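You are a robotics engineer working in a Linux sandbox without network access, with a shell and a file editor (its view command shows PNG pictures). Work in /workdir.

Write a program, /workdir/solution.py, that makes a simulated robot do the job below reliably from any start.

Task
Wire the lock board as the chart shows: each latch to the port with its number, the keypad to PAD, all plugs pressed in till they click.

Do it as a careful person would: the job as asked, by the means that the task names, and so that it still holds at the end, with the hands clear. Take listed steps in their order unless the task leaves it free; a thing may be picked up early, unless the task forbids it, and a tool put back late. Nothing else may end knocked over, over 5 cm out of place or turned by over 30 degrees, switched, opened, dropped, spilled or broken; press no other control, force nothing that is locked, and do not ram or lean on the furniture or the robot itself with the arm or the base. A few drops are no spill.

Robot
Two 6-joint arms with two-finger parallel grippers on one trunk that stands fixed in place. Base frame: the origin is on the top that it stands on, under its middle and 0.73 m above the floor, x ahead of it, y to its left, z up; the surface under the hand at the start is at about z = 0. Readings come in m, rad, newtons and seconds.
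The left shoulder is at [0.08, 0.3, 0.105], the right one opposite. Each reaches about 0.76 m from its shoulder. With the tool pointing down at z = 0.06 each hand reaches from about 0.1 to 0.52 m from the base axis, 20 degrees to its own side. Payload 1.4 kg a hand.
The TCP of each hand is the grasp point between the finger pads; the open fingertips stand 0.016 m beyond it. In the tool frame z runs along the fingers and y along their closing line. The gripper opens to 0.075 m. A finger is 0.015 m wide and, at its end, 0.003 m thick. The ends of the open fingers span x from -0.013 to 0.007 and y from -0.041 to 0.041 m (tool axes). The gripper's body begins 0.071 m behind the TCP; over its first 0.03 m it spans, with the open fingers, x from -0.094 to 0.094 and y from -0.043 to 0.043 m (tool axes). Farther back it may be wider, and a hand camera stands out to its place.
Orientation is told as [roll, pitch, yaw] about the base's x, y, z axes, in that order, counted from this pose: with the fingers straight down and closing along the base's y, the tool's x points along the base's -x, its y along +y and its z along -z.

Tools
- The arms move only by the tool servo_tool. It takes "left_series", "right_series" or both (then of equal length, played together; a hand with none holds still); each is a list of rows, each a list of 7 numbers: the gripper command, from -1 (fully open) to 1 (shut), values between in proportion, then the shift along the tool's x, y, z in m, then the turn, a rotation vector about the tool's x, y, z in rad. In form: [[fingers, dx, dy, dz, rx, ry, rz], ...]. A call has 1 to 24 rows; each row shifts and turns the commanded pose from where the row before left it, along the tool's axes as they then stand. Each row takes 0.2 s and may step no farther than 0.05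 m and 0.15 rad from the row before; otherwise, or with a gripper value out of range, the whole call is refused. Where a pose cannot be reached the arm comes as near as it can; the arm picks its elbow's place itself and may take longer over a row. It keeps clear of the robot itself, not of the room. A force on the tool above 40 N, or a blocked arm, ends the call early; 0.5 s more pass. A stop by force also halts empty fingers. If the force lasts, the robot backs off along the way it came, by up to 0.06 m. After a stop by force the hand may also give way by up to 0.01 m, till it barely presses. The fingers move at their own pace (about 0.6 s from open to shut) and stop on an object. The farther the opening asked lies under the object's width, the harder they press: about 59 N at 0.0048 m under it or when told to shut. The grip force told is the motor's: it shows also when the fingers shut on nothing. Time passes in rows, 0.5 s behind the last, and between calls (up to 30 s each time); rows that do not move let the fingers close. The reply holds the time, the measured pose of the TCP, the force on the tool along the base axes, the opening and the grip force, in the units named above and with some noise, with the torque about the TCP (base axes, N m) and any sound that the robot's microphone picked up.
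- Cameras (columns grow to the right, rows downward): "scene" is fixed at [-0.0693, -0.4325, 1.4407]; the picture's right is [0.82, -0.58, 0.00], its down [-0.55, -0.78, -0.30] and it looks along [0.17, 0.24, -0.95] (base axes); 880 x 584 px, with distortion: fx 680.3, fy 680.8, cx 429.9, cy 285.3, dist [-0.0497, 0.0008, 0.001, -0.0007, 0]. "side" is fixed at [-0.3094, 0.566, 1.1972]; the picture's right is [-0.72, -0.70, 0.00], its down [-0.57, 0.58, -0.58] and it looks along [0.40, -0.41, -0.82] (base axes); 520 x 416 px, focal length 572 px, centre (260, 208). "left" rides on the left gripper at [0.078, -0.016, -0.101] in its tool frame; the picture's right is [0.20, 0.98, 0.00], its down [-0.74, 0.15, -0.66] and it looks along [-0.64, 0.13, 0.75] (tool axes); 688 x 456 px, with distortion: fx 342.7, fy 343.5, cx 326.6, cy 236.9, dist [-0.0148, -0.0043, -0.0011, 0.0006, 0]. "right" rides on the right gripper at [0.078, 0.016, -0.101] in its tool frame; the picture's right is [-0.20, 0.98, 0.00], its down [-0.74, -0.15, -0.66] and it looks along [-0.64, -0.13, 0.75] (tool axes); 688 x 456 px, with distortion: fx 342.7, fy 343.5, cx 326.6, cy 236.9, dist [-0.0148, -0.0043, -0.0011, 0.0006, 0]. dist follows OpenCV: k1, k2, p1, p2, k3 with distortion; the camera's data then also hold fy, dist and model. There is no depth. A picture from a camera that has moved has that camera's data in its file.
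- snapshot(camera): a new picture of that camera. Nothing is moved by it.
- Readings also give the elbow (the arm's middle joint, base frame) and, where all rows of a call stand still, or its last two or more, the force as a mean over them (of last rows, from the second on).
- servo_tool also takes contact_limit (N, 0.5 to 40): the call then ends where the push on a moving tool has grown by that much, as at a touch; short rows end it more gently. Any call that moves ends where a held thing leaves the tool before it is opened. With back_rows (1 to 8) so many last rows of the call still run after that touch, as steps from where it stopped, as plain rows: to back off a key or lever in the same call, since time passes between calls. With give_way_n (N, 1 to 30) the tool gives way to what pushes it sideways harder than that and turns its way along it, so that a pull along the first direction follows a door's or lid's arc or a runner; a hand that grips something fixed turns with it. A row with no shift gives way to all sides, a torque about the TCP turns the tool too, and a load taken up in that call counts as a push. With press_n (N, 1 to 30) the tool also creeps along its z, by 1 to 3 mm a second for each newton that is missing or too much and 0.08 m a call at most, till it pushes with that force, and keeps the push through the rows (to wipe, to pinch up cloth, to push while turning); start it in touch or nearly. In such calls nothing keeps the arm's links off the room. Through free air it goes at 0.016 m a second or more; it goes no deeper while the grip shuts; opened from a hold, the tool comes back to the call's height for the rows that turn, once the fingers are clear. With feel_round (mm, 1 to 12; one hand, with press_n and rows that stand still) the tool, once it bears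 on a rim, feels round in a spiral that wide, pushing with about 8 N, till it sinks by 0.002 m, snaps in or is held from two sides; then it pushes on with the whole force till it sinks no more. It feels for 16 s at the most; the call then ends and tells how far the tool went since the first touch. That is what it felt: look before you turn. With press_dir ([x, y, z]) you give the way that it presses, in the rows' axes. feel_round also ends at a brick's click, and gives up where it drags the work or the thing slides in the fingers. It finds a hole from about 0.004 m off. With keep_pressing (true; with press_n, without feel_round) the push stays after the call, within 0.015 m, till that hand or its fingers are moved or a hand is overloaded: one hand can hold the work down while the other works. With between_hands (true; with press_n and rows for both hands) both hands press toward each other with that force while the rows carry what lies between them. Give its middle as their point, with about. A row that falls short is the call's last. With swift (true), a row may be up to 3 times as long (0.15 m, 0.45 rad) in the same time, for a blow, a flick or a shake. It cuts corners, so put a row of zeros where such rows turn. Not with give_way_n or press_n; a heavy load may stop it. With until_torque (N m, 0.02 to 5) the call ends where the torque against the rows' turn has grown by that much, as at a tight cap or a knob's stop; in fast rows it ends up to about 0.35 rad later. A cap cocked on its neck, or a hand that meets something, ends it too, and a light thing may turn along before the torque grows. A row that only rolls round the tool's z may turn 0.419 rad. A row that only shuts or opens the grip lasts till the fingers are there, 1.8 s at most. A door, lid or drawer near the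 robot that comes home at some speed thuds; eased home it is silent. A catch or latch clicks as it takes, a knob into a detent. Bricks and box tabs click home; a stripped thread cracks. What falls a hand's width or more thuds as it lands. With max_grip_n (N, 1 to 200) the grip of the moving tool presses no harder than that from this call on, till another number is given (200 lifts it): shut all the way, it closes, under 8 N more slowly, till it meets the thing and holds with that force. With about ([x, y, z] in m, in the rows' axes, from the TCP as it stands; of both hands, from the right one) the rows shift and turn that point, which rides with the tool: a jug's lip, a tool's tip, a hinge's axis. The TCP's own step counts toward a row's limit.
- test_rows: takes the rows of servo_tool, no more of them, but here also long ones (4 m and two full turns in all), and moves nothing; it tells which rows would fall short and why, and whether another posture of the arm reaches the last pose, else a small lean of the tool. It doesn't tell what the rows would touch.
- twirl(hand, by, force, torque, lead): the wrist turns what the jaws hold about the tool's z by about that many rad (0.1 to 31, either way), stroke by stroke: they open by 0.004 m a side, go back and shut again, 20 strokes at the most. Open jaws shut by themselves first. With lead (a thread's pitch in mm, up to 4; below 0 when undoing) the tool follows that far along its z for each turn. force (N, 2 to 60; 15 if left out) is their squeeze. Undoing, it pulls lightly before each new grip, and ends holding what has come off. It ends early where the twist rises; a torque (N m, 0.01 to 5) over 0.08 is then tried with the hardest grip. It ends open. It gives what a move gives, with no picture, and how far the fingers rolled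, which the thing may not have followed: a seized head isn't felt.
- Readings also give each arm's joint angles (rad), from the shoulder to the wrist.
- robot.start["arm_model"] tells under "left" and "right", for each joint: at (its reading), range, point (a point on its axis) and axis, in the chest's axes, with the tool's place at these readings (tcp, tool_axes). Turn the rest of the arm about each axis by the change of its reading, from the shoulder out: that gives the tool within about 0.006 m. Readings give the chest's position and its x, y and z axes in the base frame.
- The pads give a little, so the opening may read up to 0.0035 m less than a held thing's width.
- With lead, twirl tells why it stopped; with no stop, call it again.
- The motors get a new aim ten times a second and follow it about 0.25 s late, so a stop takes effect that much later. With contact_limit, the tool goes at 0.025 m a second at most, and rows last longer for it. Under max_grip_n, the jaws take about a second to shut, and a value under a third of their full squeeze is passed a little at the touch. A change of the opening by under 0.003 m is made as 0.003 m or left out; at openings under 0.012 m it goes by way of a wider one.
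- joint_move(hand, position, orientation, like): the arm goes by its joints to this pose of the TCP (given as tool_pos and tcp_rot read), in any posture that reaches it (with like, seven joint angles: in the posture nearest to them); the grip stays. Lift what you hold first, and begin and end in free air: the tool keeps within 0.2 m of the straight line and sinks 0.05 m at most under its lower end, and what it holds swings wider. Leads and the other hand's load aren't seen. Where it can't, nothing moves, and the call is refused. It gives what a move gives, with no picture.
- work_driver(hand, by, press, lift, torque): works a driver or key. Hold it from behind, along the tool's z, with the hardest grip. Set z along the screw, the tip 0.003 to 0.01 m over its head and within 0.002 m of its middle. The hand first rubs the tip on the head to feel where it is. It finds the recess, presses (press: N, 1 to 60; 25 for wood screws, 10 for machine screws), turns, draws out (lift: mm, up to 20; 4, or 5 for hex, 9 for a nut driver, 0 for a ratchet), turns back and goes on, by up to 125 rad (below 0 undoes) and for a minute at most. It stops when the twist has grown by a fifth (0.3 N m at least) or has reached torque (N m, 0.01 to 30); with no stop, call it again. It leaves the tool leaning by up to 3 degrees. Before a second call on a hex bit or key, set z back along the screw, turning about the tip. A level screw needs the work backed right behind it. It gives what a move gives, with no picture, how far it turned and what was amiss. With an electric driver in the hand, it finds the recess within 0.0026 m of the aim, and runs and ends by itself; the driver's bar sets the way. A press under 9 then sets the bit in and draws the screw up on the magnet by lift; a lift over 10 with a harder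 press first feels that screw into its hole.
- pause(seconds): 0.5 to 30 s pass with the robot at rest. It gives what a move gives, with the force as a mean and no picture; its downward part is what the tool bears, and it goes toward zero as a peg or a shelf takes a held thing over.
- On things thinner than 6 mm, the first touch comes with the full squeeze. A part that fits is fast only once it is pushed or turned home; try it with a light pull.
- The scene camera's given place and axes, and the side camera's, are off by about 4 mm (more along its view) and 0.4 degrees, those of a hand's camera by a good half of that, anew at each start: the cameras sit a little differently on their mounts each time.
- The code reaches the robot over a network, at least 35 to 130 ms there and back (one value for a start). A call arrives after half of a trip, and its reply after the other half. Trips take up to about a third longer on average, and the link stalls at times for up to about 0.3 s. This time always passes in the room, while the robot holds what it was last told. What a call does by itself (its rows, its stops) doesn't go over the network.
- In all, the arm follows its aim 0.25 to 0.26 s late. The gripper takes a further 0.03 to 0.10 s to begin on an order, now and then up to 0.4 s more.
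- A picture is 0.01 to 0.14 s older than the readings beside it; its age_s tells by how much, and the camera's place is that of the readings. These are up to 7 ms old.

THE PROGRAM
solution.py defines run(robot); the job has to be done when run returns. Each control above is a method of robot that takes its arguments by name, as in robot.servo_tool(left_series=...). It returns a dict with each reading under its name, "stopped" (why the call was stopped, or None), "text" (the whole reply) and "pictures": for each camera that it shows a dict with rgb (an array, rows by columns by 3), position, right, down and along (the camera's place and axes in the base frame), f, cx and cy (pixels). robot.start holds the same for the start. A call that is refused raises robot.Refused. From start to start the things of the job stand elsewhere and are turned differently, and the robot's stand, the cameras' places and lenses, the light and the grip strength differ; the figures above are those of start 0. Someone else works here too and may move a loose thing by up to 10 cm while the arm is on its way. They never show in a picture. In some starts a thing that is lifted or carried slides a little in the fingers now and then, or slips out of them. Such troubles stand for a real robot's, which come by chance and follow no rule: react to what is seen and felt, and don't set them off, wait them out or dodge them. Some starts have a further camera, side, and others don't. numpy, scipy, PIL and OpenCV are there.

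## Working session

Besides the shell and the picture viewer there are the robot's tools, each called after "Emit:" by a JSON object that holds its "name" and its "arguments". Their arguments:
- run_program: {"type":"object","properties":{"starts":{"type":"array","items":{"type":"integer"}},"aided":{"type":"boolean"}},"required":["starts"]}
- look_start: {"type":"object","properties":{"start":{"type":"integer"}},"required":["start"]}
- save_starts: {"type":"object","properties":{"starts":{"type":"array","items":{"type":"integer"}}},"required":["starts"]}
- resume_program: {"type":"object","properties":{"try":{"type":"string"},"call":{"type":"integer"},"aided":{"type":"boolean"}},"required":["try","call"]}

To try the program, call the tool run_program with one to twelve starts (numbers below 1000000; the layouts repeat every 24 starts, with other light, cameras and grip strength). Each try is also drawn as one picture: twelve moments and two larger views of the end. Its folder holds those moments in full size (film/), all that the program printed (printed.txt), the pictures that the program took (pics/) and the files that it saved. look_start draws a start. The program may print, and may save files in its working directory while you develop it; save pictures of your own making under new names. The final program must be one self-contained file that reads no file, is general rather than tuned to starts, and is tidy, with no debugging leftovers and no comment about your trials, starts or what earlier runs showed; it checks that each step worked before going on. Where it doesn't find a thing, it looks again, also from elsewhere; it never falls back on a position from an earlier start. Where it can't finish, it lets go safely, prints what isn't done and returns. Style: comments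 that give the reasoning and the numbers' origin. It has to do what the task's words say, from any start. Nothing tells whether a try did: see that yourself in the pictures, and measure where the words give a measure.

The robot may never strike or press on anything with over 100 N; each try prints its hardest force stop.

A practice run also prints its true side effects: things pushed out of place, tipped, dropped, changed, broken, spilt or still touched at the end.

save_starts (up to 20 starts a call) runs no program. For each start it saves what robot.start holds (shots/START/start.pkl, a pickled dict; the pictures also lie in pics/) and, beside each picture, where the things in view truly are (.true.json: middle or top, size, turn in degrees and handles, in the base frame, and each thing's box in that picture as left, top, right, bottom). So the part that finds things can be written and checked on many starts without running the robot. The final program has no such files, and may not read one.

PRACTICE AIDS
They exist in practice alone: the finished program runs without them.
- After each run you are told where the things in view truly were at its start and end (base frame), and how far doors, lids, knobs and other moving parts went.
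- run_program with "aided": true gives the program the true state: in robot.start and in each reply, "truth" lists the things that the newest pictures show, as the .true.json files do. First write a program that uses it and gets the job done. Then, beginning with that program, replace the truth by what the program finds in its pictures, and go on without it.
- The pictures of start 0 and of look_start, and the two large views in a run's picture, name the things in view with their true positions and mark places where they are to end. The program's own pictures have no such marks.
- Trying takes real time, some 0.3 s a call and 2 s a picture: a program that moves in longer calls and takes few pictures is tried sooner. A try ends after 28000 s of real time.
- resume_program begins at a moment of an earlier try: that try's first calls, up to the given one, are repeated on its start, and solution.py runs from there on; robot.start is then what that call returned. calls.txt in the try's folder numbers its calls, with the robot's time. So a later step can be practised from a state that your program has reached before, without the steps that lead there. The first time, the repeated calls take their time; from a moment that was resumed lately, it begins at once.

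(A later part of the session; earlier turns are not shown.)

```bash
cd /workdir; cat src/10_base.py src/30_plug.py src/90_run.py
```

```text
import contextlib
import copy
import itertools

import cv2
import numpy as np
from scipy.ndimage import map_coordinates
from scipy.spatial.distance import cdist
from scipy.spatial.transform import Rotation

# ---------------------------------------------------------------------------
# Rotations and the arms' kinematics
# ---------------------------------------------------------------------------

UP = np.array([0.0, 0.0, 1.0])
TOOL_DOWN = np.diag([-1.0, 1.0, -1.0])    # tool axes at roll = pitch = yaw = 0
SIDE = {"left": 1, "right": -1}

# Joint ranges and link sizes are those of robot.start["arm_model"]; the third joint is a dummy.
# The elbow is straight at 0.24 rad, where the arm loses its hold on the tool, so it stays bent.
Q_LOW = np.array([-2.583, -1.536, -1.0, 0.4, -1.536, 0.035, -2.059])
Q_HIGH = np.array([3.019, 2.059, 1.0, 3.054, 1.536, 3.107, 2.059])
UPPER_ARM = 0.264
FOREARM = np.array([0.245, 0.0, 0.06])
WRIST_DROP = 0.074                        # from the wrist's pitch axis to its yaw axis
WRIST_TO_TCP = np.array([0.044, 0.0, 0.1663])


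def rot_x(a):
    c, s = np.cos(a), np.sin(a)
    return np.array([[1, 0, 0], [0, c, -s], [0, s, c]])


def rot_y(a):
    c, s = np.cos(a), np.sin(a)
    return np.array([[c, 0, s], [0, 1, 0], [-s, 0, c]])


def rot_z(a):
    c, s = np.cos(a), np.sin(a)
    return np.array([[c, -s, 0], [s, c, 0], [0, 0, 1]])


def rot(vector):
    return cv2.Rodrigues(np.array(vector, float))[0]


def rot_vector(R):
    return Rotation.from_matrix(R).as_rotvec()


def norm(v):
    return float(np.linalg.norm(v))


def first(option):
    return option[0]


def heading(angle):
    return np.array([np.cos(angle), np.sin(angle), 0.0])


def tool_axes(facing, tilt=0.0):
    """Fingers down, the camera's side of the hand toward the heading `facing`.

    A positive tilt swings the fingertips toward that heading and so raises the camera.
    """
    return rot_z(facing + np.pi) @ rot_y(tilt) @ TOOL_DOWN


def facing_of(R):
    return np.arctan2(R[0, 1], -R[1, 1])


def arm_base(hand):
    return np.array([0.06, 0.3 * SIDE[hand], 0.105])


def forward(hand, q):
    """TCP, tool axes and the joints' centres (shoulder, elbow, wrist pitch, wrist yaw)."""
    s = SIDE[hand]
    turn = rot_z(-s * q[0])
    fore = q[1] + q[3] - np.pi / 2
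    wrist = turn @ rot_y(fore + q[4] - np.pi / 2)
    shoulder = arm_base(hand) + 0.02 * turn[:, 0]
    elbow = shoulder + turn @ rot_y(q[1])[:, 2] * UPPER_ARM
    pitch = elbow + turn @ rot_y(fore) @ FOREARM
    yaw = pitch - WRIST_DROP * wrist[:, 2]
    R = wrist @ rot_x(s * (q[5] - np.pi / 2)) @ rot_z(s * q[6]) @ TOOL_DOWN
    return yaw + R @ WRIST_TO_TCP, R, (shoulder, elbow, pitch, yaw)


def inverse(hand, p, R):
    """Joint angles (elbow up) for a pose, whatever their ranges; None if the arm is too short."""
    s = SIDE[hand]
    w = p - R @ WRIST_TO_TCP - arm_base(hand)
    azimuth = np.arctan2(w[1], w[0])
    M = rot_z(-azimuth) @ R @ TOOL_DOWN
    pitch = np.arctan2(M[0, 2], M[2, 2])
    u = np.hypot(w[0], w[1]) + WRIST_DROP * np.sin(pitch) - 0.02
    v = w[2] + WRIST_DROP * np.cos(pitch)
    a, b, d = UPPER_ARM, norm(FOREARM), np.hypot(u, v)
    if not 0.05 < d < a + b - 0.001:
        return None
    q1 = np.arctan2(u, v) - np.arccos((a * a + d * d - b * b) / (2 * a * d))
    q3 = np.pi - np.arccos((a * a + b * b - d * d) / (2 * a * b)) + np.arctan2(FOREARM[2], FOREARM[0])
    return np.array([-s * azimuth, q1, 0.0, q3, pitch + np.pi - q1 - q3,
                     np.pi / 2 - s * np.arcsin(M[1, 2]), s * np.arctan2(M[1, 0], M[1, 1])])


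def outreach(q):
    """How far the wrist is ahead of the arm's upright axis; on it, the arm can't follow the tool."""
    fore = q[1] + q[3] - np.pi / 2
    return 0.02 + UPPER_ARM * np.sin(q[1]) + rot_y(fore)[0] @ FOREARM + WRIST_DROP * np.cos(fore + q[4])


def joint_margin(q):
    return -1.0 if q is None else min(*(q - Q_LOW), *(Q_HIGH - q), 10 * (outreach(q) - 0.06))


def slope(function, x, step):
    """Jacobian by central differences; `step` is one number or one for each unknown."""
    step = np.broadcast_to(step, len(x))
    return np.array([(function(x + d) - function(x - d)) / (2 * h) for d, h in zip(np.diag(step), step)]).T


def robust_fit(misfit, x0, spread, scale, start=None, rounds=6):
    """Gauss-Newton fit of x, a priori x0 +- spread, in which misfits beyond `scale` fade out."""
    x = np.array(x0 if start is None else start, float)
    spread = np.asarray(spread, float)
    for _ in range(rounds):
        e, J = misfit(x), slope(misfit, x, spread * 0.02) * spread
        w = 1 / (scale ** 2 + e ** 2)
        x += spread * np.linalg.solve(J.T @ (J * w[:, None]) + np.eye(len(x)), -J.T @ (w * e) - (x - x0) / spread)
    return x


# ---------------------------------------------------------------------------
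# Plugs in pictures
# ---------------------------------------------------------------------------
# A pose is a pair (axes, place). A plug's own axes: z toward its nose, y across its wider side,
# origin in the middle of its body.

CORNERS = np.array([[a, b, c] for a in (-1, 1) for b in (-1, 1) for c in (-1, 1)], float)


def ring(radius, z):
    a = np.arange(12) * np.pi / 6
    return np.c_[radius * np.cos(a), radius * np.sin(a), np.full(12, z)]


class PlugShape:
    """Body, strain relief, the cord's first bit and the nose as convex parts; sizes in mm."""

    def __init__(self, half, rounding, sleeve, nose):
        self.half, rounding, sleeve, nose = (np.array(v) / 1000 for v in (half, rounding, sleeve, nose))
        end = self.half[2]
        self.tip = end + nose[2]
        bulges = [b / norm(b) for b in (CORNERS[1:] + 1)]
        self.body = np.vstack([CORNERS * (self.half - rounding * (1 - b)) for b in bulges])
        self.sleeve = np.vstack([ring(sleeve[0], -end), ring(sleeve[1], -end - sleeve[3])])
        self.cord = np.vstack([ring(sleeve[2], -end - sleeve[3]), ring(sleeve[2], -end - sleeve[3] - 0.005)])
        self.nose = CORNERS * [nose[0], nose[1], nose[2] / 2] + [0, 0, end + nose[2] / 2]


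SHAPE = {"red": PlugShape((7.0, 7.5, 13.0), 1.7, (4.3, 2.5, 1.75, 9.4), (2.4, 2.4, 9)),
         "blue": PlugShape((7.0, 7.5, 13.0), 1.7, (4.3, 2.5, 1.75, 9.4), (4, 6, 12))}
# Blur and glare let a plug's colour end this many pixels inside its outline, give or take.
SHRINK = 0.35, 0.2


def lying(x, y, yaw, z):
    """Pose of a plug that lies flat with its nose toward the heading `yaw`."""
    nose = heading(yaw)
    return np.array([UP, np.cross(nose, UP), nose]).T, np.array([x, y, z])


def placed(points, pose):
    return points @ pose[0].T + pose[1]


def outline_of(view, points, pose):
    return hull(view.project(placed(points, pose)))


def outline_points(view, shape, pose):
    """The plug's own points that draw its coloured outline, one a pixel, and their normals."""
    parts = shape.body, shape.sleeve, shape.cord
    pixels = [view.project(placed(part, pose)) for part in parts]
    order = [cv2.convexHull(p.astype(np.float32), returnPoints=False)[:, 0] for p in pixels]
    nose = outline_of(view, shape.nose, pose)
    points, normals = [], []
    for k, part in enumerate(parts):
        corners = pixels[k][order[k]]
        edge = np.roll(corners, -1, 0) - corners
        length = np.linalg.norm(edge, axis=1) + 1e-9
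        s = np.arange(0, min(length.sum(), 400))
        i = np.searchsorted(np.cumsum(length), s)
        share = ((s - np.cumsum(length)[i]) / length[i] + 1)[:, None]
        at, normal = corners[i] + share * edge[i], np.c_[edge[i, 1], -edge[i, 0]] / length[i, None]
        keep = np.min([outside(pixels[j][order[j]], at + 1.5 * normal) for j in range(3) if j != k], 0) > 0.4
        keep &= np.min([outside(pixels[j][order[j]], at) for j in range(3) if j != k], 0) > 0.4
        # Near the nose its face may or may not show, and the cord goes on beyond its first bit.
        point = part[order[k]][i] * (1 - share) + part[np.roll(order[k], -1)][i] * share
        keep &= point[:, 2] > shape.cord[:, 2].min() + 1e-4
        if pose[0][:, 2] @ (view.t - pose[1]) > shape.half[2]:
            keep &= outside(nose, at) > 1.5
        points.append(point[keep])
        normals.append(normal[keep])
    return np.vstack(points), np.vstack(normals)


def colour_edges(view, kind, pixels, normals, reach):
    """How far along the normals the colour ends, within `reach`, and where it clearly does."""
    steps = np.arange(-reach - 2.5, reach + 2.6, 0.5)
    at = (pixels[:, None] + normals[:, None] * steps[:, None]).astype(np.float32)
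    rgb = cv2.remap(view.balanced(), at, None, cv2.INTER_LINEAR, borderMode=cv2.BORDER_REPLICATE)
    smooth = (rgb[:, :-2] + rgb[:, 1:-1] + rgb[:, 2:]) / 3
    inner, outer = smooth[:, :-8], smooth[:, 8:]
    share = colour_share(inner, kind)
    ends = (colour_share(outer, kind) < 0.2) & ((share > 0.3) | (share > 0.08) & (outer.sum(2) > 2 * inner.sum(2)))
    level = np.log(rgb + 8)
    steep = np.linalg.norm(level[:, 3:-7] - level[:, 7:-3], axis=2) * ends
    n, i = np.arange(len(pixels)), steep.argmax(1)
    inner, outer = inner[n, i], outer[n, i]
    # The area under the blurred step tells where a sharp one would stand; blur mixes light,
    # which is the grey level to the power 2.2.
    contrast = inner ** 2.2 - outer ** 2.2
    across = rgb[n[:, None], i[:, None] + np.arange(1, 10)] ** 2.2 - outer[:, None] ** 2.2
    area = np.clip((across * contrast[:, None]).sum(2) / ((contrast ** 2).sum(1)[:, None] + 1), -0.2, 1.2).sum(1)
    offset = steps[i + 1] - 0.25 + 0.5 * area
    return offset, (steep[n, i] > 0.12) & (np.linalg.norm(inner - outer, axis=1) > 10) & (np.abs(offset) < reach + 0.5)


def plug_edges(view, kind, pose, reach):
    """Outline points, the pixels where they are seen and their normals; and how many were sought."""
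    points, normals = outline_points(view, SHAPE[kind], pose)
    pixels = view.project(placed(points, pose))
    free = view.free_at(pixels) & view.free_at(pixels - 2 * normals)
    if not free.any():
        return points[:0], pixels[:0], normals[:0], 0
    points, pixels, normals = points[free], pixels[free], normals[free]
    offset, found = colour_edges(view, kind, pixels, normals, reach)
    return points[found], (pixels + normals * offset[:, None])[found], normals[found], len(points)


def fit_plug(view, kind, pose_of, x0, spread, start=None, also=lambda pose: []):
    """Fit pose_of(x) to the plug's outline; `also` adds misfits in units of their noise.

    Also gives the share of the outline that agrees.
    """
    x = np.r_[x0 if start is None else start, SHRINK[0]]
    for reach in (4, 2.5, 1.5):
        points, pixels, normals, sought = plug_edges(view, kind, pose_of(x[:-1]), reach)
        if len(points) < 12:
            return x[:-1], 0.0

        def off_edges(x):
            return ((view.project(placed(points, pose_of(x[:-1]))) - pixels) * normals).sum(1) - x[-1]

        # Neighbouring points err alike, so it takes nine of them to make one measurement.
        scale = 0.3 * reach
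        x = robust_fit(lambda x: np.r_[off_edges(x), np.repeat(also(pose_of(x[:-1])), 9) * scale],
                       np.r_[x0, SHRINK[0]], np.r_[spread, SHRINK[1]] / 3, scale, x, 3)
    return x[:-1], np.exp(-0.5 * (off_edges(x) / 0.7) ** 2).sum() / sought


def cover(view, kind, axes, places):
    """For many poses at once: coloured less uncoloured area under the plug, in square pixels."""
    half, mask = SHAPE[kind].half, view.colour(kind)
    to_camera = np.einsum("nij,ni->nj", axes, view.t - places)
    far = np.linalg.norm(to_camera, axis=1, keepdims=True)
    to_camera /= far
    grid = np.array([[1, a, b] for a in (-0.75, -0.25, 0.25, 0.75) for b in (-0.75, -0.25, 0.25, 0.75)])
    points, areas = [], []
    for k in range(3):                          # the three faces that are turned to the camera
        points.append(np.roll(grid, k, 1) * half * np.where(np.arange(3) == k, np.sign(to_camera), 1)[:, None])
        areas.append(np.abs(to_camera[:, k:k + 1]) * np.full(16, half.prod() / half[k] / 4))
    # Strain relief and cord count double, the nose against the colour: they tell the ends apart.
    z = np.array([-16, -19, -22, -26, -30, 17, 20]) / 1000
    area = 2 * np.array([22, 19, 16, 13, 13, -8, -8]) * 1e-6
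    end_on = np.abs(to_camera[:, 2:])
    side_on = np.sqrt(1 - end_on ** 2)
    points.append(np.broadcast_to(z[:, None] * UP, (len(axes), len(z), 3)))
    areas.append(area * side_on * ((np.abs(z) - half[2]) * side_on > half[0] * end_on))
    world = np.concatenate(points, 1) @ axes.transpose(0, 2, 1) + places[:, None]
    return (view.sample(mask, world) * np.hstack(areas)).sum(1) * (view.f / far[:, 0]) ** 2


class Held:
    """A plug between the pads: its place in the tool frame, and its nose's angle from the fingers'
    direction toward the camera's side. `across` tells that the pads span its wider side."""

    def __init__(self, kind, across, place, angle):
        self.kind, self.across, self.place, self.angle = kind, across, np.array(place, float), angle
        self.pose = rot_y(angle) @ rot_z(0 if across else np.pi / 2), self.place
        self.tip = placed(SHAPE[kind].tip * UP, self.pose)

    def at(self, place, angle):
        return Held(self.kind, self.across, place, angle)


def fit_held(view, guess, shift, turn):
    """The fit's quality and the plug, within that shift and turn of the guess; the view is in tool axes."""
    def pose_of(x):
        return guess.at(x[:3], x[3]).pose

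    x0, steps = np.r_[guess.place * [1, 0, 1], guess.angle], np.linspace(-1, 1, 11)
    grid = x0 + np.array([[a * shift, 0, b * shift, c * turn] for c in steps for a in steps for b in steps])
    axes = Rotation.from_euler("y", grid[:, 3]).as_matrix()
    score = cover(view, guess.kind, axes, grid[:, :3]).reshape(len(steps), -1)
    starts = grid.reshape(len(steps), -1, 4)
    x, quality = max((fit_plug(view, guess.kind, pose_of, x0, [shift, 0.0006, shift, turn], start[k])
                      for start, k in zip(starts, score.argmax(1))), key=lambda fit: fit[1])
    return quality, guess.at(x[:3], x[3])


def attitudes():
    """Axes for every way a plug may stand, nose down first; its body is all but square."""
    return np.array([rot_z(2 * np.pi * k / n) @ rot_y(np.pi - np.radians(tilt)) @ rot_z(np.radians(roll))
                     for tilt, n in ((0, 1), (18, 6), (36, 12), (54, 16), (72, 20), (90, 24), (112, 16))
                     for k in range(n) for roll in (0, 30, 60)])


ATTITUDES = attitudes()
FLAT = np.array([lying(0, 0, yaw, 0)[0] for yaw in np.arange(32) * np.pi / 16])


class Plug:
    """A plug as seen: its pose, the share of its outline that agreed, and the level of the ground under it."""

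    def __init__(self, kind, pose, quality=1.0, ground=0.0):
        self.kind, self.axes, self.place, self.quality, self.ground = kind, pose[0], pose[1], quality, ground
        self.pose, self.nose = pose, pose[0][:, 2]
        self.flat = abs(self.nose[2]) < 0.15


def lowest(kind, pose):
    return placed(np.vstack([SHAPE[kind].body, SHAPE[kind].nose]), pose)[:, 2].min()


def refine_plug(view, kind, pose, flat, ground):
    """The plug near a guessed pose. One that lies flat can only turn about the vertical."""
    ray = pose[1] - view.t
    far = norm(ray)
    frame = np.linalg.svd(ray[None])[2].T

    def pose_of(x):
        return rot(x[3:]) @ pose[0], pose[1] + frame @ x[:3]

    # Most plugs rest on the ground; the plate adds 3 mm to the bench.
    lean = 0.03 if flat else 0.7
    x, quality = fit_plug(view, kind, pose_of, np.zeros(6), [0.1 * far, 0.02, 0.02, lean, lean, 0.7],
                          also=lambda pose: [(lowest(kind, pose) - ground - 0.001) / 0.003])
    # A plug that is largely hidden fits too easily.
    shown = view.shows(placed(np.vstack([SHAPE[kind].body, SHAPE[kind].sleeve]), pose_of(x))).mean()
    return Plug(kind, pose_of(x), quality * min(1.0, shown / 0.85), ground)


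def either_side(view, plug):
    """The plug as it is or rolled by a quarter, whichever fits better; its sides differ by 1 mm only."""
    fits = [refine_plug(view, plug.kind, (plug.axes @ rot_z(roll), plug.place), plug.flat, plug.ground)
            for roll in (0, np.pi / 2)]
    return max(fits, key=lambda fit: fit.quality + 0.02 * (fit is fits[0]))


def rise_of(view, plug):
    """How far a seated plug seems raised, and the weight of that sight (1 / mm2); None if it isn't seen.

    It is not seen if its colour fails to fill its place, or if it stands as high as before its click, 6 mm.
    """
    def pose_of(x):
        return plug.axes @ rot_z(x[0]), plug.place + x[1] * UP

    x, quality = fit_plug(view, plug.kind, pose_of, np.zeros(2), [0.3, 0.012])
    core = np.array([CORNERS * SHAPE[plug.kind].half * [a, a, b] for a in (0.1, 0.5) for b in (0.2, 0.6)])
    filled = view.sample(view.colour(plug.kind), placed(core, plug.pose)).mean()
    # A cord of the other colour may cross it; then its outline has to make up for that.
    if not (filled > -0.2 and x[1] < 0.0042 if quality > 0.45 else filled > 0.55):
        return None
    # A full outline is placed to 0.25 pixels. With its rounded top, a plug at home seems 0.35 mm low.
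    pixels_per_mm = norm(np.diff(view.project([plug.place, plug.place + 0.001 * UP]), axis=0))
    return x[1] + 0.00035, (quality * pixels_per_mm / 0.25) ** 2 * (quality > 0.3)


def are_mates(a, b):
    """Whether two plugs lie as those of an untouched lead do: level, parallel, 48 mm side by side."""
    between = b.place - a.place
    return (a.flat and b.flat and a.nose @ b.nose > 0.97 and abs(norm(between) - 0.048) < 0.006
            and abs(between @ a.nose) < 0.007)


def plug_at(view, kind, place, ground):
    """The plug that best explains the coloured patch round the line of sight to `place`."""
    shifts = np.array([[a, b] for a in (-1, 0, 1) for b in (-1, 0, 1)]) @ view.R[:, :2].T * 0.003
    best = None
    for axes in (FLAT, ATTITUDES):
        score = cover(view, kind, np.repeat(axes, 9, 0), place + np.tile(shifts, (len(axes), 1))).reshape(-1, 9)
        left = score.max(1)
        for _ in range(1 if axes is FLAT else 4):
            k = left.argmax()
            plug = refine_plug(view, kind, (axes[k], place + shifts[score[k].argmax()]), axes is FLAT, ground)
            # Lying flat is by far the likeliest, so another attitude must fit clearly better.
            if best is None or plug.quality > best.quality + 0.05 * best.flat:
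                best = plug
            left[axes[:, :, 2] @ axes[k, :, 2] > 0.93] = -np.inf
        if best.quality > 0.82:
            break
    return either_side(view, best)


def plugs_in(view, kind, wanted, ground_at, height):
    """The plugs in a picture, sought where the colour is as thick as one at about that height over the ground."""
    depth = cv2.distanceTransform((view.colour(kind) > 0.2).astype(np.uint8), cv2.DIST_L2, 5)
    rows, cols = np.nonzero((depth >= cv2.dilate(depth, np.ones((7, 7)))) & (depth > 2.5))
    tried, found = [], []
    for k in np.argsort(-depth[rows, cols]):
        ray = view.rays([cols[k], rows[k]])[0]
        ground = ground_at(view.t + ray * (TOP + height - view.t[2]) / min(ray[2], -1e-6))
        far = (ground + height - view.t[2]) / min(ray[2], -1e-6)
        place = view.t + far * ray
        # A body is 5 to 10 mm from its middle to its outline, a cord 2 mm.
        if (ray[2] > -0.3 or not 0.0045 < depth[rows[k], cols[k]] * far / view.f < 0.015 or not wanted(place)
                or any(norm(place - other) < 0.012 for other in tried)):
            continue
        tried.append(place)
        plug = plug_at(view, kind, place, ground)
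        if plug.quality > 0.4:
            found.append(plug)
    found.sort(key=lambda plug: -plug.quality)
    return [plug for k, plug in enumerate(found) if all(norm(plug.place - o.place) > 0.012 for o in found[:k])]
def run(robot):
    job = Job(robot)
    try:
        job.prepare()
    except Setback as why:
        print("Nothing is wired:", why)
        return
    job.work()
    missing = [socket for socket in SOCKETS if socket not in job.room.seated or socket in job.raised]
    print("Not done: no plug is home in " + ", ".join(missing) if missing else "All plugs have clicked home.")
```

```bash
cd /workdir; cat src/40_arm.py src/60_plan.py
```

```text
# ---------------------------------------------------------------------------
# An arm that learns where it truly is
# ---------------------------------------------------------------------------

# How far each joint trails its command while it moves (rad), and how stiff it is (N m / rad);
# both fitted to the joints' readings against their commands.
FRICTION = np.array([0.0045, 0.012, 0.0, 0.007, 0.010, 0.008, 0.008])
STIFFNESS = np.array([80, 80, np.inf, 80, 20, 20, 20])
SPRING = 300                              # N/m: about what these come to at the fingertips
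# The unknowns between readings and truth, with their spread: six joint offsets, the give of
# shoulder and elbow with reach, the plate's place, and a small rest (shift, turn) that holds
# only near the pose where it was seen.
ERROR_SPREAD = np.array([0.03, 0.02, 0.02, 0.04, 0.04, 0.05, 0.03, 0.03, 0.012, 0.012, 0.001,
                         0.001, 0.001, 0.001, 0.005, 0.005, 0.005])
LOCAL = slice(11, 17)
FULL_OPENING = 0.075


class Setback(Exception):
    """A step did not work out; the job goes on from what is then seen."""


class Arm:
    def __init__(self, robot, hand):
        self.robot, self.hand = robot, hand
        self.mount, self.mount_measured = camera_mount(hand), False
        self.error, self.cov = np.zeros(len(ERROR_SPREAD)), np.diag(ERROR_SPREAD ** 2)
        self.grip = -1.0
        self.heard = ""
        self.q = None
        self.read(robot.start)
        self.command = self.q                   # the joint angles last commanded
        self.open_view = self.masked(robot.start["pictures"][hand])     # what the open fingers leave free

    # -- where the hand is

    def read(self, reply):
        h = self.hand
        R = Rotation.from_euler("xyz", reply[h + "_tcp_rot"]).as_matrix() @ TOOL_DOWN
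        # The pose is read more finely than the joints.
        q = inverse(h, np.array(reply[h + "_tool_pos"]), R)
        coarse = np.array(reply[h + "_joint angles"])
        q = q if q is not None and np.abs(q - coarse).max() < 0.02 else coarse
        if self.q is not None:
            kept = np.ones(len(self.error))
            kept[LOCAL] = np.exp(-norm(q - self.q) / 0.6)
            self.error *= kept
            self.cov = self.cov * np.outer(kept, kept) + np.diag((1 - kept ** 2) * ERROR_SPREAD ** 2)
        self.q = q
        self.opening = reply[h + "_grip_width"]
        self.span = self.opening + reply[h + "_grasp_force"] / 59000     # the pads give by 1 mm for 59 N
        self.heard += str(reply.get("heard", ""))
        self.reply = reply
        return reply

    def true_pose(self, q, error=None):
        error = self.error if error is None else error
        _, _, (shoulder, elbow, _, wrist) = forward(self.hand, q)
        offset = np.array([*error[:2], 0.0, *error[2:6]])
        offset[1] += error[6] * (np.hypot(*(wrist - shoulder)[:2]) - 0.3)
        offset[3] += error[7] * (np.hypot(*(wrist - elbow)[:2]) - 0.25)
        p, R, _ = forward(self.hand, q + offset)
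        return p + error[8:11] + error[11:14], rot(error[14:17]) @ R

    @property
    def pose(self):
        return self.true_pose(self.q)

    def at(self, point):
        """Where a point that rides with the tool is."""
        p, R = self.pose
        return p + R @ point

    def joints_for(self, p, R, rounds=3):
        """The readings at which the tool truly has this pose; None if the arm is too short."""
        aim_p, aim_R = p, R
        for _ in range(rounds):
            q = inverse(self.hand, aim_p, aim_R)
            if q is None:
                return None
            got_p, got_R = self.true_pose(q)
            aim_p, aim_R = aim_p + p - got_p, R @ got_R.T @ aim_R
        return inverse(self.hand, aim_p, aim_R)

    def camera_pose(self, error=None):
        p, R = self.true_pose(self.q, error)
        return R @ self.mount[0], p + R @ self.mount[1]

    def filtered(self, misfit, noise, loose):
        """The error and its covariance after a measurement; misfits beyond `loose` fade out."""
        x, prior = self.error.copy(), np.linalg.inv(self.cov)
        for scale in (8 * loose, 4 * loose, 2 * loose, loose, loose):
            e, J = misfit(x), slope(misfit, x, 1e-4)
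            w = 1 / (noise ** 2 * (1 + (e / scale) ** 2) ** 2)
            information = prior + J.T @ (J * w[:, None])
            x -= np.linalg.solve(information, J.T @ (w * e) + prior @ (x - self.error))
        return x, np.linalg.inv(information)

    def picture(self):
        return self.masked(self.robot.snapshot(camera=self.hand)["pictures"][self.hand])

    def masked(self, picture):
        """The picture as a View from the camera's true place, with the hand's own parts masked."""
        if not self.mount_measured and self.opening > 0.03:
            place = measure_mount(View(picture), self.mount, self.opening)
            if place is not None:
                self.mount, self.mount_measured = (self.mount[0], place), True
        view = View(picture).seen_from(self.camera_pose())
        for polygon in finger_outlines(view, self.mount, self.opening):
            cv2.fillConvexPoly(view.free, np.round(polygon).astype(np.int32), 0.0)
        view.free[355:] = 0                     # the gripper's rails fill the picture's foot
        return view

    def sight_plate(self, view, plate):
        """Correct the arm's error by the plate's landmarks; gives how many of them agree."""
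        def centre(error):
            p, R = self.true_pose(self.q, error)
            return p + R[:, 2] * max(p[2], 0.0)

        if view.shows([plate.point(x, y) for x, y, _, _ in MARKS]).sum() < 3:
            return 0
        J = slope(centre, self.error, 1e-4)
        doubt = 1000 * np.sqrt(np.trace(J @ self.cov @ J.T))
        error, cov, agree = self.error, self.cov, 0
        if doubt > 8:
            _, seen = search_plate(view, plate.origin, (0.07, 0.07), plate.yaw)
            points, pixels = seen.marks_in(view, 9.0)
            points = plate.point(*seen.local(points).T)
        else:
            points, pixels = plate.marks_in(view, 3 * doubt + 3)
        for final in (False, True):
            if len(points) < 3:
                agree = 0
                break

            def misfit(x):
                return (view.project(points, self.camera_pose(x)) - pixels).ravel()

            error, cov = self.filtered(misfit, 0.3, 1.5)
            agree = int((np.linalg.norm(misfit(error).reshape(-1, 2), axis=1) < 1.2).sum())
            if not final:
                view.R, view.t = self.camera_pose(error)
                points, pixels = plate.marks_in(view, 2.4)
        if agree >= (3 if doubt <= 8 else 7):
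            self.error, self.cov = error, cov
        else:
            agree = 0
        view.R, view.t = self.camera_pose()
        return agree

    # -- moving

    def send(self, joints, **options):
        """Command these joint angles in turn, in rows within the servo's limits."""
        rows = []
        last_p, last_R, _ = forward(self.hand, self.command)
        for q in np.clip(joints, Q_LOW + 0.002, Q_HIGH - 0.002):
            p, R, _ = forward(self.hand, q)
            turn = rot_vector(last_R.T @ R)
            n = int(max(norm(p - last_p) / 0.049, norm(turn) / 0.148)) + 1
            rows += [[float(v) for v in (self.grip, *(last_R @ rot(turn * k / n)).T @ (p - last_p) / n, *turn / n)]
                     for k in range(n)]
            last_p, last_R, self.command = p, R, q
        for i in range(0, len(rows), 24):
            try:
                reply = self.read(self.robot.servo_tool(**{self.hand + "_series": rows[i:i + 24]}, **options))
                stopped, short = reply["stopped"], "out of reach" in reply["text"]
            except self.robot.Refused as why:
                stopped, short = why, False
            if stopped or short:
                missed = norm(self.command - self.q) > 0.1 or i + 24 < len(rows)
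                self.rebase()
                if stopped or missed:
                    raise Setback(f"the {self.hand} arm was stopped: {stopped or 'out of reach'}")

    def rebase(self):
        """Make the commanded pose known again, by a joint move to where the arm is."""
        self.command = np.clip(self.q, Q_LOW + 0.01, Q_HIGH - 0.01)
        p, R, _ = forward(self.hand, self.command)
        angles = Rotation.from_matrix(R @ TOOL_DOWN).as_euler("xyz")
        self.read(self.robot.joint_move(hand=self.hand, position=p.tolist(), orientation=angles.tolist(),
                                        like=self.command.tolist()))

    def open_to(self, width):
        """The fingers' opening from the next move on; 0 shuts them."""
        self.grip = 1 - 2 * width / FULL_OPENING

    def wait(self, rows=1, **options):
        self.send([self.command] * rows, **options)

    def check_reach(self, joints):
        if min(map(joint_margin, joints)) < -0.05:
            raise Setback(f"the {self.hand} arm does not reach")

    def through(self, joints, **options):
        """Follow joint waypoints, each joint led by its friction so that it arrives."""
        self.check_reach(joints)
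        commands, last, lead = [], self.q, np.clip(self.command - self.q, -2.5 * FRICTION, 2.5 * FRICTION)
        for q in joints:
            way, moving = np.sign(q - last), np.abs(q - last) > 0.0012
            # A joint that already pulls the right way keeps the lead that it has shown to need.
            lead = np.where(moving, way * np.where(way * lead > 0.7 * FRICTION, way * lead, FRICTION), lead)
            last = np.where(moving, q, last)
            commands.append(q + lead)
        self.send(commands, **options)

    def move(self, *poses, step=0.03, **options):
        """Go in straight lines through `poses`, by `step` in a row at most."""
        joints, (last_p, last_R) = [], self.pose
        for p, R in poses:
            turn = rot_vector(R @ last_R.T)
            n = int(max(norm(p - last_p) / step, norm(turn) / 0.125)) + 1
            joints += [self.joints_for(last_p + (p - last_p) * k / n, rot(turn * k / n) @ last_R)
                       for k in range(1, n + 1)]
            last_p, last_R = p, R
        self.through(joints, **options)

    def settle(self, pose, point, tolerance, tries):
        """Nudge the joints until the tool's `point` is within the tolerance of its aim."""
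        for _ in range(tries):
            if norm((pose[0] + pose[1] @ point - self.at(point)) * [1, 1, 0.6]) < tolerance:
                break
            self.move(pose)

    def spring(self, q, point, force):
        """How far beyond `q` the soft joints have to be commanded for `point` to push with `force`."""
        def place(q):
            p, R, _ = forward(self.hand, q)
            return p + R @ point

        return force @ slope(place, q, 1e-4) / STIFFNESS

    def bear(self, poses, point, force, rows=2):
        """Go through poses at which `point` pushes with `force`."""
        joints = [self.joints_for(*pose) for pose in poses]
        self.check_reach(joints)
        lead = self.spring(joints[-1], point, force) + FRICTION * np.tanh((joints[-1] - self.q) / 0.002)
        self.ramp([q + lead for q in joints], [rows] * len(joints))

    def relax(self):
        self.ramp([self.q], [2])

    def ramp(self, stops, rows):
        self.send([q for a, b, n in zip([self.command, *stops], stops, rows) for q in np.linspace(a, b, n + 1)[1:]])

    def land(self, q, descent, point):
        """Lift `point` and stand it down with 3.5 N about where the joint angles `q` put it.

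        `descent` is the joints' way for the last 14 mm down. Every joint comes from the same side
        each time, from beyond its play of 0.01 rad, so the point misses by the same each time.
        """
        way = np.where(descent < 0, -1, 1) * (FRICTION > 0)
        lead, run_up = way * FRICTION, way * np.maximum(np.abs(descent), 0.015)
        over = q - 0.3 * descent + lead
        self.ramp([self.q - 0.7 * descent - lead, q - run_up - lead, over, over, q + 0.2 * descent + lead,
                   q + 0.2 * descent + lead + self.spring(q, point, -3.5 * UP)], [2, 2, 3, 1, 2, 1])
# ---------------------------------------------------------------------------
# Choosing how to take a plug, turn it in the fingers and push it home
# ---------------------------------------------------------------------------
# A plug lies level but goes in upright, and the hand can't lean by the 90 degrees between. So
# it is held lightly and its nose is pushed against the side of a box, which turns it upright.

GRIP = np.array([-0.001, 0.0, 0.0105])    # the middle of the pads' hold, about which a plug turns
PICK_OPENINGS = 0.032, 0.023              # 9 mm to spare on each side of a plug, or 4 where it is tight
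RELEASE_OPENING = 0.028
ANGLES = np.radians([15, 25, 5, 35, -5])  # angles to turn a plug to; the camera sees the nose best from 15 on


def wall_spots():
    """Places on the sides of board and latches (mm) with room before them, and the way into each."""
    spots = [(-104, y, 0) for y in (-40, 0, 40)] + [(x, 70 * s, -90 * s) for x in (-80, -25, 25) for s in (1, -1)]
    for n, (x, y) in LATCH.items():
        s = np.sign(y)
        spots += [(x + dx, 202 * s, -90 * s) for dx in (-17.5, 17.5) if (n, dx) != (6, -17.5)]
        spots += [(x + dx, 132 * s, 90 * s) for dx in (-14, 14)]
    return spots + [(-124, 150, 0), (-124, 185, 0), (88, 180, 180), (88, -180, 180)]


def held_at(kind, across, angle, shallow=0.0):
    """As a plug is best taken: by its middle, or 4 mm behind that if it has far to turn and slide."""
    ahead = np.interp(abs(angle - ANGLES[0]), np.radians([20, 45]), [-0.001, 0.004])
    return Held(kind, across, GRIP + [ahead * np.sin(angle), 0, min(ahead, 0) * np.cos(angle) + shallow], angle)


def turned(held, angle):
    """A plug after a turn between the pads; the push that turns it also slides it by 10 mm a radian."""
    by = angle - held.angle
    return held.at(GRIP + rot_y(by) @ (held.place - GRIP) + 0.01 * by * rot_y(angle)[:, 0], angle)


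def turn_risk(held):
    """A cost for turning a plug on. The less of it the pads cover, the sooner it is pushed out:
    150 mm2 hold it well, and under 30 mm2 it is about to be squeezed from the fingertips."""
    pad = np.array([[x, z] for z, *xs, _, _ in FINGER[:2] for x in xs])
    body = placed(SHAPE[held.kind].body, held.pose)[:, ::2]
    area, _ = cv2.intersectConvexConvex(*(np.float32(hull(1000 * side)) for side in (pad, body)))
    return (150 / area) ** 3 if area > 30 else np.inf


def upright_pose(held, facing, place):
    """The tool's pose that stands the plug upright with its tip at `place`."""
    R = tool_axes(facing, -held.angle)
    return place - R @ held.tip, R


def shifted(pose, by):
    return pose[0] + by, pose[1]


def backed(pose, by):
    return pose[0] - by * pose[1][:, 2], pose[1]


class Grasp:
    def __init__(self, plug, axes, held, opening):
        self.plug, self.axes, self.held, self.opening = plug, axes, held, opening

    def pose(self, plug):
        return plug.place - self.axes @ self.held.place, self.axes

    def suits(self, plug):
        """Whether a new sight of the plug differs from the one planned for by no more than its noise."""
        return norm(plug.place - self.plug.place) < 0.007 and plug.nose @ self.plug.nose > 0.985


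class Turn:
    """Turning a held plug to `angle` by pushing its nose toward the heading `way` against a wall."""

    def __init__(self, held, angle, spot, way):
        self.held, self.angle, self.spot, self.way = held, angle, spot, heading(way)
        self.sense = 1 if held.angle > angle else -1
        self.facing = way if self.sense > 0 else way + np.pi
        # The nose ends 5 degrees short of upright, and starts at most 52 from it, or it would
        # rather slide back between the pads than turn.
        last = self.sense * np.radians(5) - angle
        self.tilts = self.sense * min(self.sense * last, np.radians(52) - self.sense * held.angle), last

    def tilt(self, held):
        """The hand keeps its tilt for the first quarter of the turn, where the nose has the least leverage."""
        return np.interp((held.angle - self.held.angle) / (self.angle - self.held.angle), [0.25, 1], self.tilts)

    def pose(self, held, aim, gap=0.0):
        """The tool's pose that sets the plug with its nose `gap` before the wall, for a step to `aim`."""
        R, shape = tool_axes(self.facing, self.tilt(held)), SHAPE[held.kind]
        nose = (placed(shape.nose, held.pose) - held.tip) @ R.T
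        # The nose starts 2.5 mm over the foot of the 15 mm wall. Near upright only the nose may lie
        # under the wall's top: a push on the body has half the leverage, and slides the plug out.
        spare = np.interp(abs(aim.angle + self.tilt(aim)), np.radians([15, 35]), [-0.0015, 0.004])
        depth = min(0.0125 + nose[:, 2].min(), shape.tip - shape.half[2] + spare)
        return self.spot - depth * UP - ((nose @ self.way).max() + gap) * self.way - R @ held.tip, R


class Planner:
    """The cheapest ways in which one arm can bring a plug from near `source` into a socket."""

    def __init__(self, room, arm, kind, socket, source):
        self.room, self.arm, self.kind, self.source = room, arm, kind, source
        self.hole = room.plate.point(*SOCKETS[socket])
        self.obstacles = room.obstacles(arm)
        self.known = {}

    def insertion(self, held):
        """Cost and facing."""
        if not np.radians(-10) < held.angle < np.radians(45):
            return np.inf, None
        # A red plug is round. A blue one's wider side has to lie along the plate's x.
        facings = range(0, 360, 15) if self.kind == "red" else (90, 270) if held.across else (0, 180)
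        best = np.inf, None
        for facing in self.room.plate.yaw + np.radians(facings):
            pose = upright_pose(held, facing, self.hole - 0.009 * UP)
            # The cord leaves the hand on the side away from the camera, best toward where it came from.
            trail = (self.source - self.hole) @ heading(facing) / norm(self.source - self.hole)
            cost = ((held.angle - ANGLES[0]) / np.radians(20)) ** 2 + 0.3 * (1 + trail)
            if cost < best[0]:
                cost += self.room.strain(self.arm, [pose, shifted(pose, 0.04 * UP)], RELEASE_OPENING, self.obstacles)
                best = min(best, (cost, facing), key=first)
        return best

    def turn(self, held, angle, bound):
        """Cost and Turn, if there is one under the bound."""
        plate, best = self.room.plate, (bound, None)
        anywhere = 1 + turn_risk(held) + abs(angle - held.angle) / 0.6
        for (x, y, way), skew in itertools.product(wall_spots(), (0, -20, 20)):
            spot = plate.point(x, y)
            detour = norm(spot - self.source) + norm(self.hole - spot) - norm(self.hole - self.source)
            cost = anywhere + 8 * detour + abs(skew) / 25
            if cost < best[0]:
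                turn = Turn(held, angle, spot, plate.yaw + np.radians(way + skew))
                start, end = turn.pose(held, held, 0.006), turned(held, angle)
                poses = [start, turn.pose(end, end), shifted(start, 0.035 * UP)]
                cost += self.room.strain(self.arm, poses, 0.015, self.obstacles)
                best = min(best, (cost, turn), key=first)
        return best if best[1] else (np.inf, None)

    def way(self, held):
        """Cost, and the Turn that is best made before the plug is pushed in, if any."""
        best = self.insertion(held)[0], None
        for angle in ANGLES[np.abs(ANGLES - held.angle) > np.radians(15)]:
            key = "insertion", angle, held.across
                self.known[key] = self.insertion(held_at(self.kind, held.across, angle))[0]
            more, turn = self.turn(held, angle, best[0] - self.known[key])
            best = min(best, (self.known[key] + more, turn), key=first)
        return best

    def grasp(self, plug, bound=np.inf, near=None):
        """Cost and Grasp, with what follows it counted in; best with the tool's axes like `near`."""
        options = []
        for quarter, angle, roll, skew in itertools.product(range(4), range(-95, 116, 10), (0, -14, 14), range(-28, 29, 14)):
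            # The pads square up a plug that they meet a little rolled or askew.
            R = plug.axes @ rot_z(np.radians(90 * quarter + roll)) @ rot_y(-np.radians(angle)) @ rot_z(np.radians(skew))
            if R[2, 2] < -0.6:
                cost = abs(roll) / 8 + abs(skew) / 14 + (max(abs(angle) - 65, 0) / 25) ** 2 + (1 + R[2, 2])
                # With its cord toward the camera a plug turns less surely, and the cord may hide it.
                cost += 2.5 * (angle < -30)
                if near is not None:
                    cost += 3 * (3 - np.trace(near.T @ R)) + 2 * np.sqrt(max(3 - np.trace(near.T @ R), 0))
                # The farther a plug has to turn, the more it slides, and the deeper it is best held.
                depths = ((-0.002, -0.7), (0, 0), (0.003, 2.5)) if abs(angle) > 70 else ((0, 0), (0.003, 1.5))
                options += [(cost + more + 1.2 * tight, R, angle, quarter % 2 == 0, shallow, tight)
                            for shallow, more in depths for tight in range(1 + (abs(skew) < 20))]
        obstacles, best = self.room.obstacles(self.arm, plug), (bound, None)
        # A plug that seems sunk in the bench shows that the arm is higher than it is thought to be.
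        sunk = max(0.0, -lowest(plug.kind, plug.pose)) * UP
        for cost, R, angle, across, shallow, tight in sorted(options, key=first):
            if cost >= best[0]:
                break
            held = held_at(plug.kind, across or plug.kind == "red", np.radians(angle), shallow)
            pose, key = (plug.place - R @ held.place, R), ("way", angle, held.across)
            if cost + self.known.get(key, 0) < best[0]:
                cost += self.room.strain(self.arm, [shifted(pose, sunk), backed(pose, 0.055)], PICK_OPENINGS[tight], obstacles)
                if cost < best[0]:
                        self.known[key] = self.way(held_at(plug.kind, held.across, held.angle))[0]
                    best = min(best, (cost + self.known[key], Grasp(plug, R, held, PICK_OPENINGS[tight])), key=first)
        return best if best[1] else (np.inf, None)
```

```bash
cd /workdir/dev; cat rises.py; cat dbg.py; python3 rises.py 041 | tail -150
```

```text
import re,glob,sys,collections,numpy as np
rows=[]
for f in sorted(glob.glob('/workdir/runs/'+sys.argv[1]+'*/log.txt')):
    for b in re.split(r'(?m)^(?=.*=== CONNECT)',open(f).read())[1:]:
        if 'CONNECT inspect' not in b[:60]: continue
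        d=collections.defaultdict(list); tr={}
        for m in re.finditer(r'rise (.*): (\S+) w(\S+) \[(.*)\]',b):
            d[m[1]].append((float(m[2]),float(m[3])))
            if m[4]: tr[m[1]]=float(m[4].split(',')[0])
        for k,v in d.items():
            r,w=np.array([(0,.45),*v]).T
            rows.append((tr.get(k,0),r@w/w.sum(),w.sum()))
R=np.array(rows)
for z in sorted(set(R[:,0])):
    m=R[:,0]==z; print(z,m.sum(),np.percentile(R[m,1],[0,10,50,90,100]).round(2),'w',np.percentile(R[m,2],[0,10,50]).round(1))
import pickle, time, traceback, os, functools
np.set_printoptions(precision=1, suppress=True, linewidth=220)
D = np.degrees
G = dict(calls=0, t=0.0, n=0, job=None, w0=time.time(), view=None, truth=None)

def log(*a):
    with open("log.txt", "a") as f:
        print(f"[{G['calls']:4d} {G['t']:6.1f} w{time.time() - G['w0']:4.0f}]", *a, file=f)

class Proxy:
    def __init__(self, robot):
        self._r = robot; self.start = robot.start; self.Refused = robot.Refused
    def __getattr__(self, name):
        def call(**kw):
            r = getattr(self._r, name)(**kw)
            G['calls'] += 1; G['t'] = r.get("time_s", G['t'])
            if r.get("heard") or r.get("stopped"): log("   !!", name, "heard", r.get("heard"), "stopped", r.get("stopped"))
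            if "out of reach" in r.get("text", ""): log("   !! short", [l for l in r["text"].splitlines() if "out of reach" in l][0][-130:])
            if name == "snapshot": G['truth'] = r.get("truth")
            return r
        return call

def loc(p): return G['job'].room.plate.local(p) + [0, 0, 18]
def hs(h): return f"(x{h.place[0]*1000:.1f} y{h.place[1]*1000:.1f} z{h.place[2]*1000:.1f} a{D(h.angle):.0f}{'' if h.across else ' n'})"
def ps(p): return f"{p.kind[0]}{loc(p.place)} hd{D(np.arctan2(p.nose[1], p.nose[0])):.0f} tl{D(np.arccos(-p.nose[2])):.0f} y{abs(p.axes[2,1]):.1f} q{p.quality:.2f}"
def pos(pose): return f"{loc(pose[0])} f{D(facing_of(pose[1])):.0f} t{D(np.arcsin(pose[1][:, 2] @ heading(facing_of(pose[1])))):.0f} r{D(np.arcsin(pose[1][2, 1])):.0f}"
def near_truth(arm, p):
    out = []
    for t in G['truth'] or []:
        if t["name"].endswith("plug"):
            c = np.array(t["centre"]) + arm.error[8:11]
            if norm(c - p) < 0.025: out.append(f"TRUE{loc(c)} hd{t['yaw'] - 90:.0f} tl{t['tilt']}")
    return " ".join(out)

def wrap_method(cls, name, before=None, after=None):
    old = getattr(cls, name)
    @functools.wraps(old)
    def new(self, *a, **k):
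        if before: before(self, *a, **k)
        r = old(self, *a, **k)
        if after: after(self, r, *a, **k)
        return r
    setattr(cls, name, new)

def save_view(arm, view):
    G['n'] += 1; G['view'] = view
    os.makedirs("v", exist_ok=True)
    pickle.dump(dict(png=cv2.imencode(".png", view.rgb)[1], K=view.K, dist=view.dist, R=view.R, t=view.t, hand=arm.hand, mount=arm.mount,
                     opening=arm.opening, truth=G['truth'], error=arm.error.copy(), q=arm.q, command=arm.command, plate=(G['job'].room.plate.origin, G['job'].room.plate.yaw), pose=arm.pose), open(f"v/{G['n']:03d}.pkl", "wb"))

_sp = Arm.sight_plate
def sight(self, view, plate):
    p0 = self.at(GRIP); n = _sp(self, view, plate); save_view(self, view)
    log(f"  v{G['n']} {self.hand} {pos(self.pose)} marks {n} d{(self.at(GRIP) - p0) * 1000}", f"TIP {loc(self.at(G['tip']))}" if G.get('tip') is not None else "")
    return n
Arm.sight_plate = sight

_fh = fit_held
def fit_held(view, guess, *a):
    q, h = _fh(view, guess, *a); arm = G['job'].active
    log(f"    held {hs(h)} q{q:.2f} guess {hs(guess)} span {arm.span*1000:.1f} tip {loc(arm.at(h.tip))} mid {loc(arm.at(h.place))}", near_truth(arm, arm.at(h.place)))
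    return q, h

_pi = plugs_in
def plugs_in(*a, **k):
    t = time.process_time(); r = _pi(*a, **k)
    log(f"    plugs ({time.process_time() - t:.1f}s)", "; ".join(ps(p) for p in r)[:400]); return r

def checkpoint(job, *a):
    job.pending = list(a) if isinstance(a[0], Planner) else None
    if job.pending: a[0].known = {}
    robot = job.robot
    job.robot = None
    for arm in job.arms.values(): arm.robot = None; arm.open_view.rgb = arm.open_view.rgb[:1, :1]; arm.reply = {k: v for k, v in arm.reply.items() if k != "pictures"}
    def plain(o):
        if isinstance(o, (Job, Arm, Room, Plate, Plug, Planner, Held, View)): return ("OBJ", type(o).__name__, id(o), plain(o.__dict__))
        if isinstance(o, dict): return {k: plain(v) for k, v in o.items()}
        if isinstance(o, list): return [plain(v) for v in o]
        return o
    pickle.dump((plain(job), G['calls'], G['n']), open(f"cp{G['calls']:04d}.pkl", "wb"))
    job.robot = robot
    for arm in job.arms.values(): arm.robot = robot
    log("  cp", "source", loc(a[0].source)) if job.pending else log("=== CONNECT", *a)

def restore(path, robot):
    data, G['calls'], G['n'] = pickle.load(open(path, "rb")); made = {}
    def live(o):
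        if isinstance(o, tuple) and len(o) == 4 and isinstance(o[0], str) and o[0] == "OBJ":
            if o[2] not in made:
                cls = globals()[o[1]]; made[o[2]] = cls.__new__(cls); made[o[2]].__dict__.update({'ground': 0.0} if cls is Plug else {}, **live(o[3]))
            return made[o[2]]
        if isinstance(o, dict): return {k: live(v) for k, v in o.items()}
        if isinstance(o, list): return [live(v) for v in o]
        return o
    job = live(data); job.robot = robot
    for arm in job.arms.values(): arm.robot = robot
    return job

wrap_method(Job, "connect", before=checkpoint)
wrap_method(Job, "seat", before=checkpoint)
wrap_method(Job, "prepare", after=lambda s, r: log("plate", s.room.plate.origin * 1000, D(s.room.plate.yaw), "chart", s.room.chart, "spots", len(s.spots), "mounts", [a.mount[1] * 1000 for a in s.arms.values()]))
wrap_method(Job, "best_of", after=lambda s, r, plugs, *a: log(f"  best of {len(plugs)}: {r[0]:.1f}", *((ps(r[2].plug), r[1].arm.hand, pos(r[2].pose(r[2].plug))) if r[1] else ())))
wrap_method(Job, "track", after=lambda s, r, *a: log("    track", ps(r), near_truth(s.active, r.place)))
wrap_method(Job, "turn", before=lambda s, arm, t, h: log(f"  TURN {hs(t.held)} -> {D(t.angle):.0f} at {loc(t.spot)} way {t.way} tilts {D(np.array(t.tilts))}"))
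wrap_method(Job, "insert", before=lambda s, arm, socket, held, facing, *a: log(f"  INSERT {socket} {hs(held)} facing {D(facing):.0f}"))
wrap_method(Job, "recover", before=lambda s: log("  RECOVER", traceback.format_exc().strip().splitlines()[-1] if "Setback" in traceback.format_exc().strip().splitlines()[-1] else traceback.format_exc()))
wrap_method(Planner, "grasp", after=lambda s, r, plug, *a, **k: k.get("near") is not None and log(f"    grasp {r[0]:.1f}", *((pos(r[1].pose(plug)), hs(r[1].held), r[1].opening) if r[1] else ())))
def bear_log(arm, r, poses, point, force, *a):
    log("      bear", force, "aim", loc(poses[-1][0] + poses[-1][1] @ point), "got", loc(arm.at(point)), "F", np.array(arm.reply[arm.hand + "_ft_force"]), "rot", D(rot_vector(arm.pose[1] @ poses[-1][1].T)))
wrap_method(Arm, "bear", after=bear_log)
wrap_method(Arm, "land", before=lambda s, q, d, point: G.update(tip=point), after=lambda s, r, q, d, point: log("      land", loc(s.at(point)), "F", np.array(s.reply[s.hand + "_ft_force"])))
wrap_method(Job, "enter", after=lambda s, r, *a: G.update(tip=None))
wrap_method(Job, "lay_out", before=lambda s, *a: log("  LAYOUT", *a))
wrap_method(Job, "laying", after=lambda s, r, *a: log("  LAYING", loc(r[0]) if r else None))
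wrap_method(Arm, "settle", after=lambda s, r, pose, point, *a: log("      settled off", (s.at(point) - pose[0] - pose[1] @ point) * 1000))
wrap_method(Job, "follow_cord", after=lambda s, r, *a: log("  END", ps(r) if r else None))
wrap_method(Room, "hanging", after=lambda s, r, arm, place, *a: log("    hang", loc(place), r is not None))
_tc = trace_cord
def trace_cord(*a):
    r = _tc(*a); log("    trace", *[f"{loc(a[3][k].place)} {r[1][k]:.2f};" for k in np.argsort(r[1])[:3]], f"last {loc(r[0][-1])} zmax {r[0][:, 2].max() * 1000:.0f}"); return r
_cg = Job.check_grip
def check_grip(arm):
    if not 0.0132 < arm.span < 0.0156: log("    bad grip", arm.opening, arm.span)
    _cg(arm)
Job.check_grip = staticmethod(check_grip)
wrap_method(Job, "gauged", after=lambda s, r, arm, held: log("    GAUGED", hs(r), "tip", loc(arm.at(r.tip))))
_route = Room.route
def route(self, arm, goal, height):
    j, g = _route(self, arm, goal, height)
    if g < 0.008: log(f"    route gap {g*1000:.0f}")
    return j, g
Room.route = route

_fp = search_plate
def search_plate(*a):
    r = _fp(*a); log(f"  plate score {r[0]:.2f}", r[1].origin * 1000, D(r[1].yaw)); return r
_ro = rise_of
def rise_of(view, plug):
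    r = _ro(view, plug)
    tr = [t["centre"][2] for t in G['truth'] or [] if t["name"].endswith("plug") and norm(np.array(t["centre"]) + G['job'].active.error[8:11] - plug.place) < 0.02]
    name = [k for k, v in G['job'].room.seated.items() if v is plug][0]
    if r: log(f"    rise {name}: {r[0] * 1000:.2f} w{r[1]:.1f}", tr)
    return r
wrap_method(Job, "inspect", before=lambda s: checkpoint(s, "inspect"), after=lambda s, r: log("  RAISED", {k: round(v * 1000, 1) for k, v in s.raised.items()}))
wrap_method(Job, "press_home", before=lambda s, socket: checkpoint(s, "press", socket))

class Enough(BaseException): pass
SETBACKS = 16
PRESET = {}

def run(robot):
    robot = Proxy(robot); G['w0'] = time.time()
    try:
        if RESUME:
            paths = ['/workdir/runs/' + p for p in RESUME.split(',')]
            miss = lambda p: sum(norm(a.q - robot.start[h + "_joint angles"]) for h, a in restore(p, robot).arms.items())
            job = G['job'] = restore(min(paths, key=miss), robot)
            job.__dict__.setdefault("raised", {}); job.__dict__.setdefault("presses", dict.fromkeys(SOCKETS, 0))
            for k in job.tries: job.tries[k] = PRESET.get(k, job.tries[k])
        else:
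            job = G['job'] = Job(robot)
        if LIMIT:
            count = [0]
            def stop(*a):
                count[0] += 1
                if count[0] > LIMIT: checkpoint(job, "stop"); raise Enough
            wrap_method(Job, "connect", before=stop)
        bad = [0]
        def many(*a):
            bad[0] += 1
            if bad[0] > SETBACKS: log("  RECOVER (last)", traceback.format_exc().strip().splitlines()[-1]); raise Enough
        wrap_method(Job, "recover", before=many)
        wrap_method(Job, "lay_out", before=lambda *a: bad.__setitem__(0, bad[0] + 0.5))
        if not RESUME: job.prepare()
        elif getattr(job, "pending", None):
            job.attempt(job.seat, *job.pending)
        job.work()
    except Enough:
        pass
    except Exception:
        log(traceback.format_exc()); print(traceback.format_exc()[-150:])
    log("END seated", list(job.room.seated)); print("seated", len(job.room.seated), "t", G['t'], "wall", round(time.time() - G['w0']))
0.0 107 [-1.07 -0.37  0.14  0.87  2.41] w [ 2.2  7.9 22. ]
0.031 146 [-2.86 -0.36 -0.05  0.41  0.88] w [ 6.6 15.9 32.8]
0.032 109 [-1.98 -0.28  0.3   0.89  1.95] w [ 6.   8.2 16. ]
0.033 3 [0.56 0.7  1.27 2.47 2.77] w [ 9.2 11.2 19.6]
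0.034 4 [1.04 1.24 1.92 3.31 3.81] w [ 7.  13.6 36.2]
```

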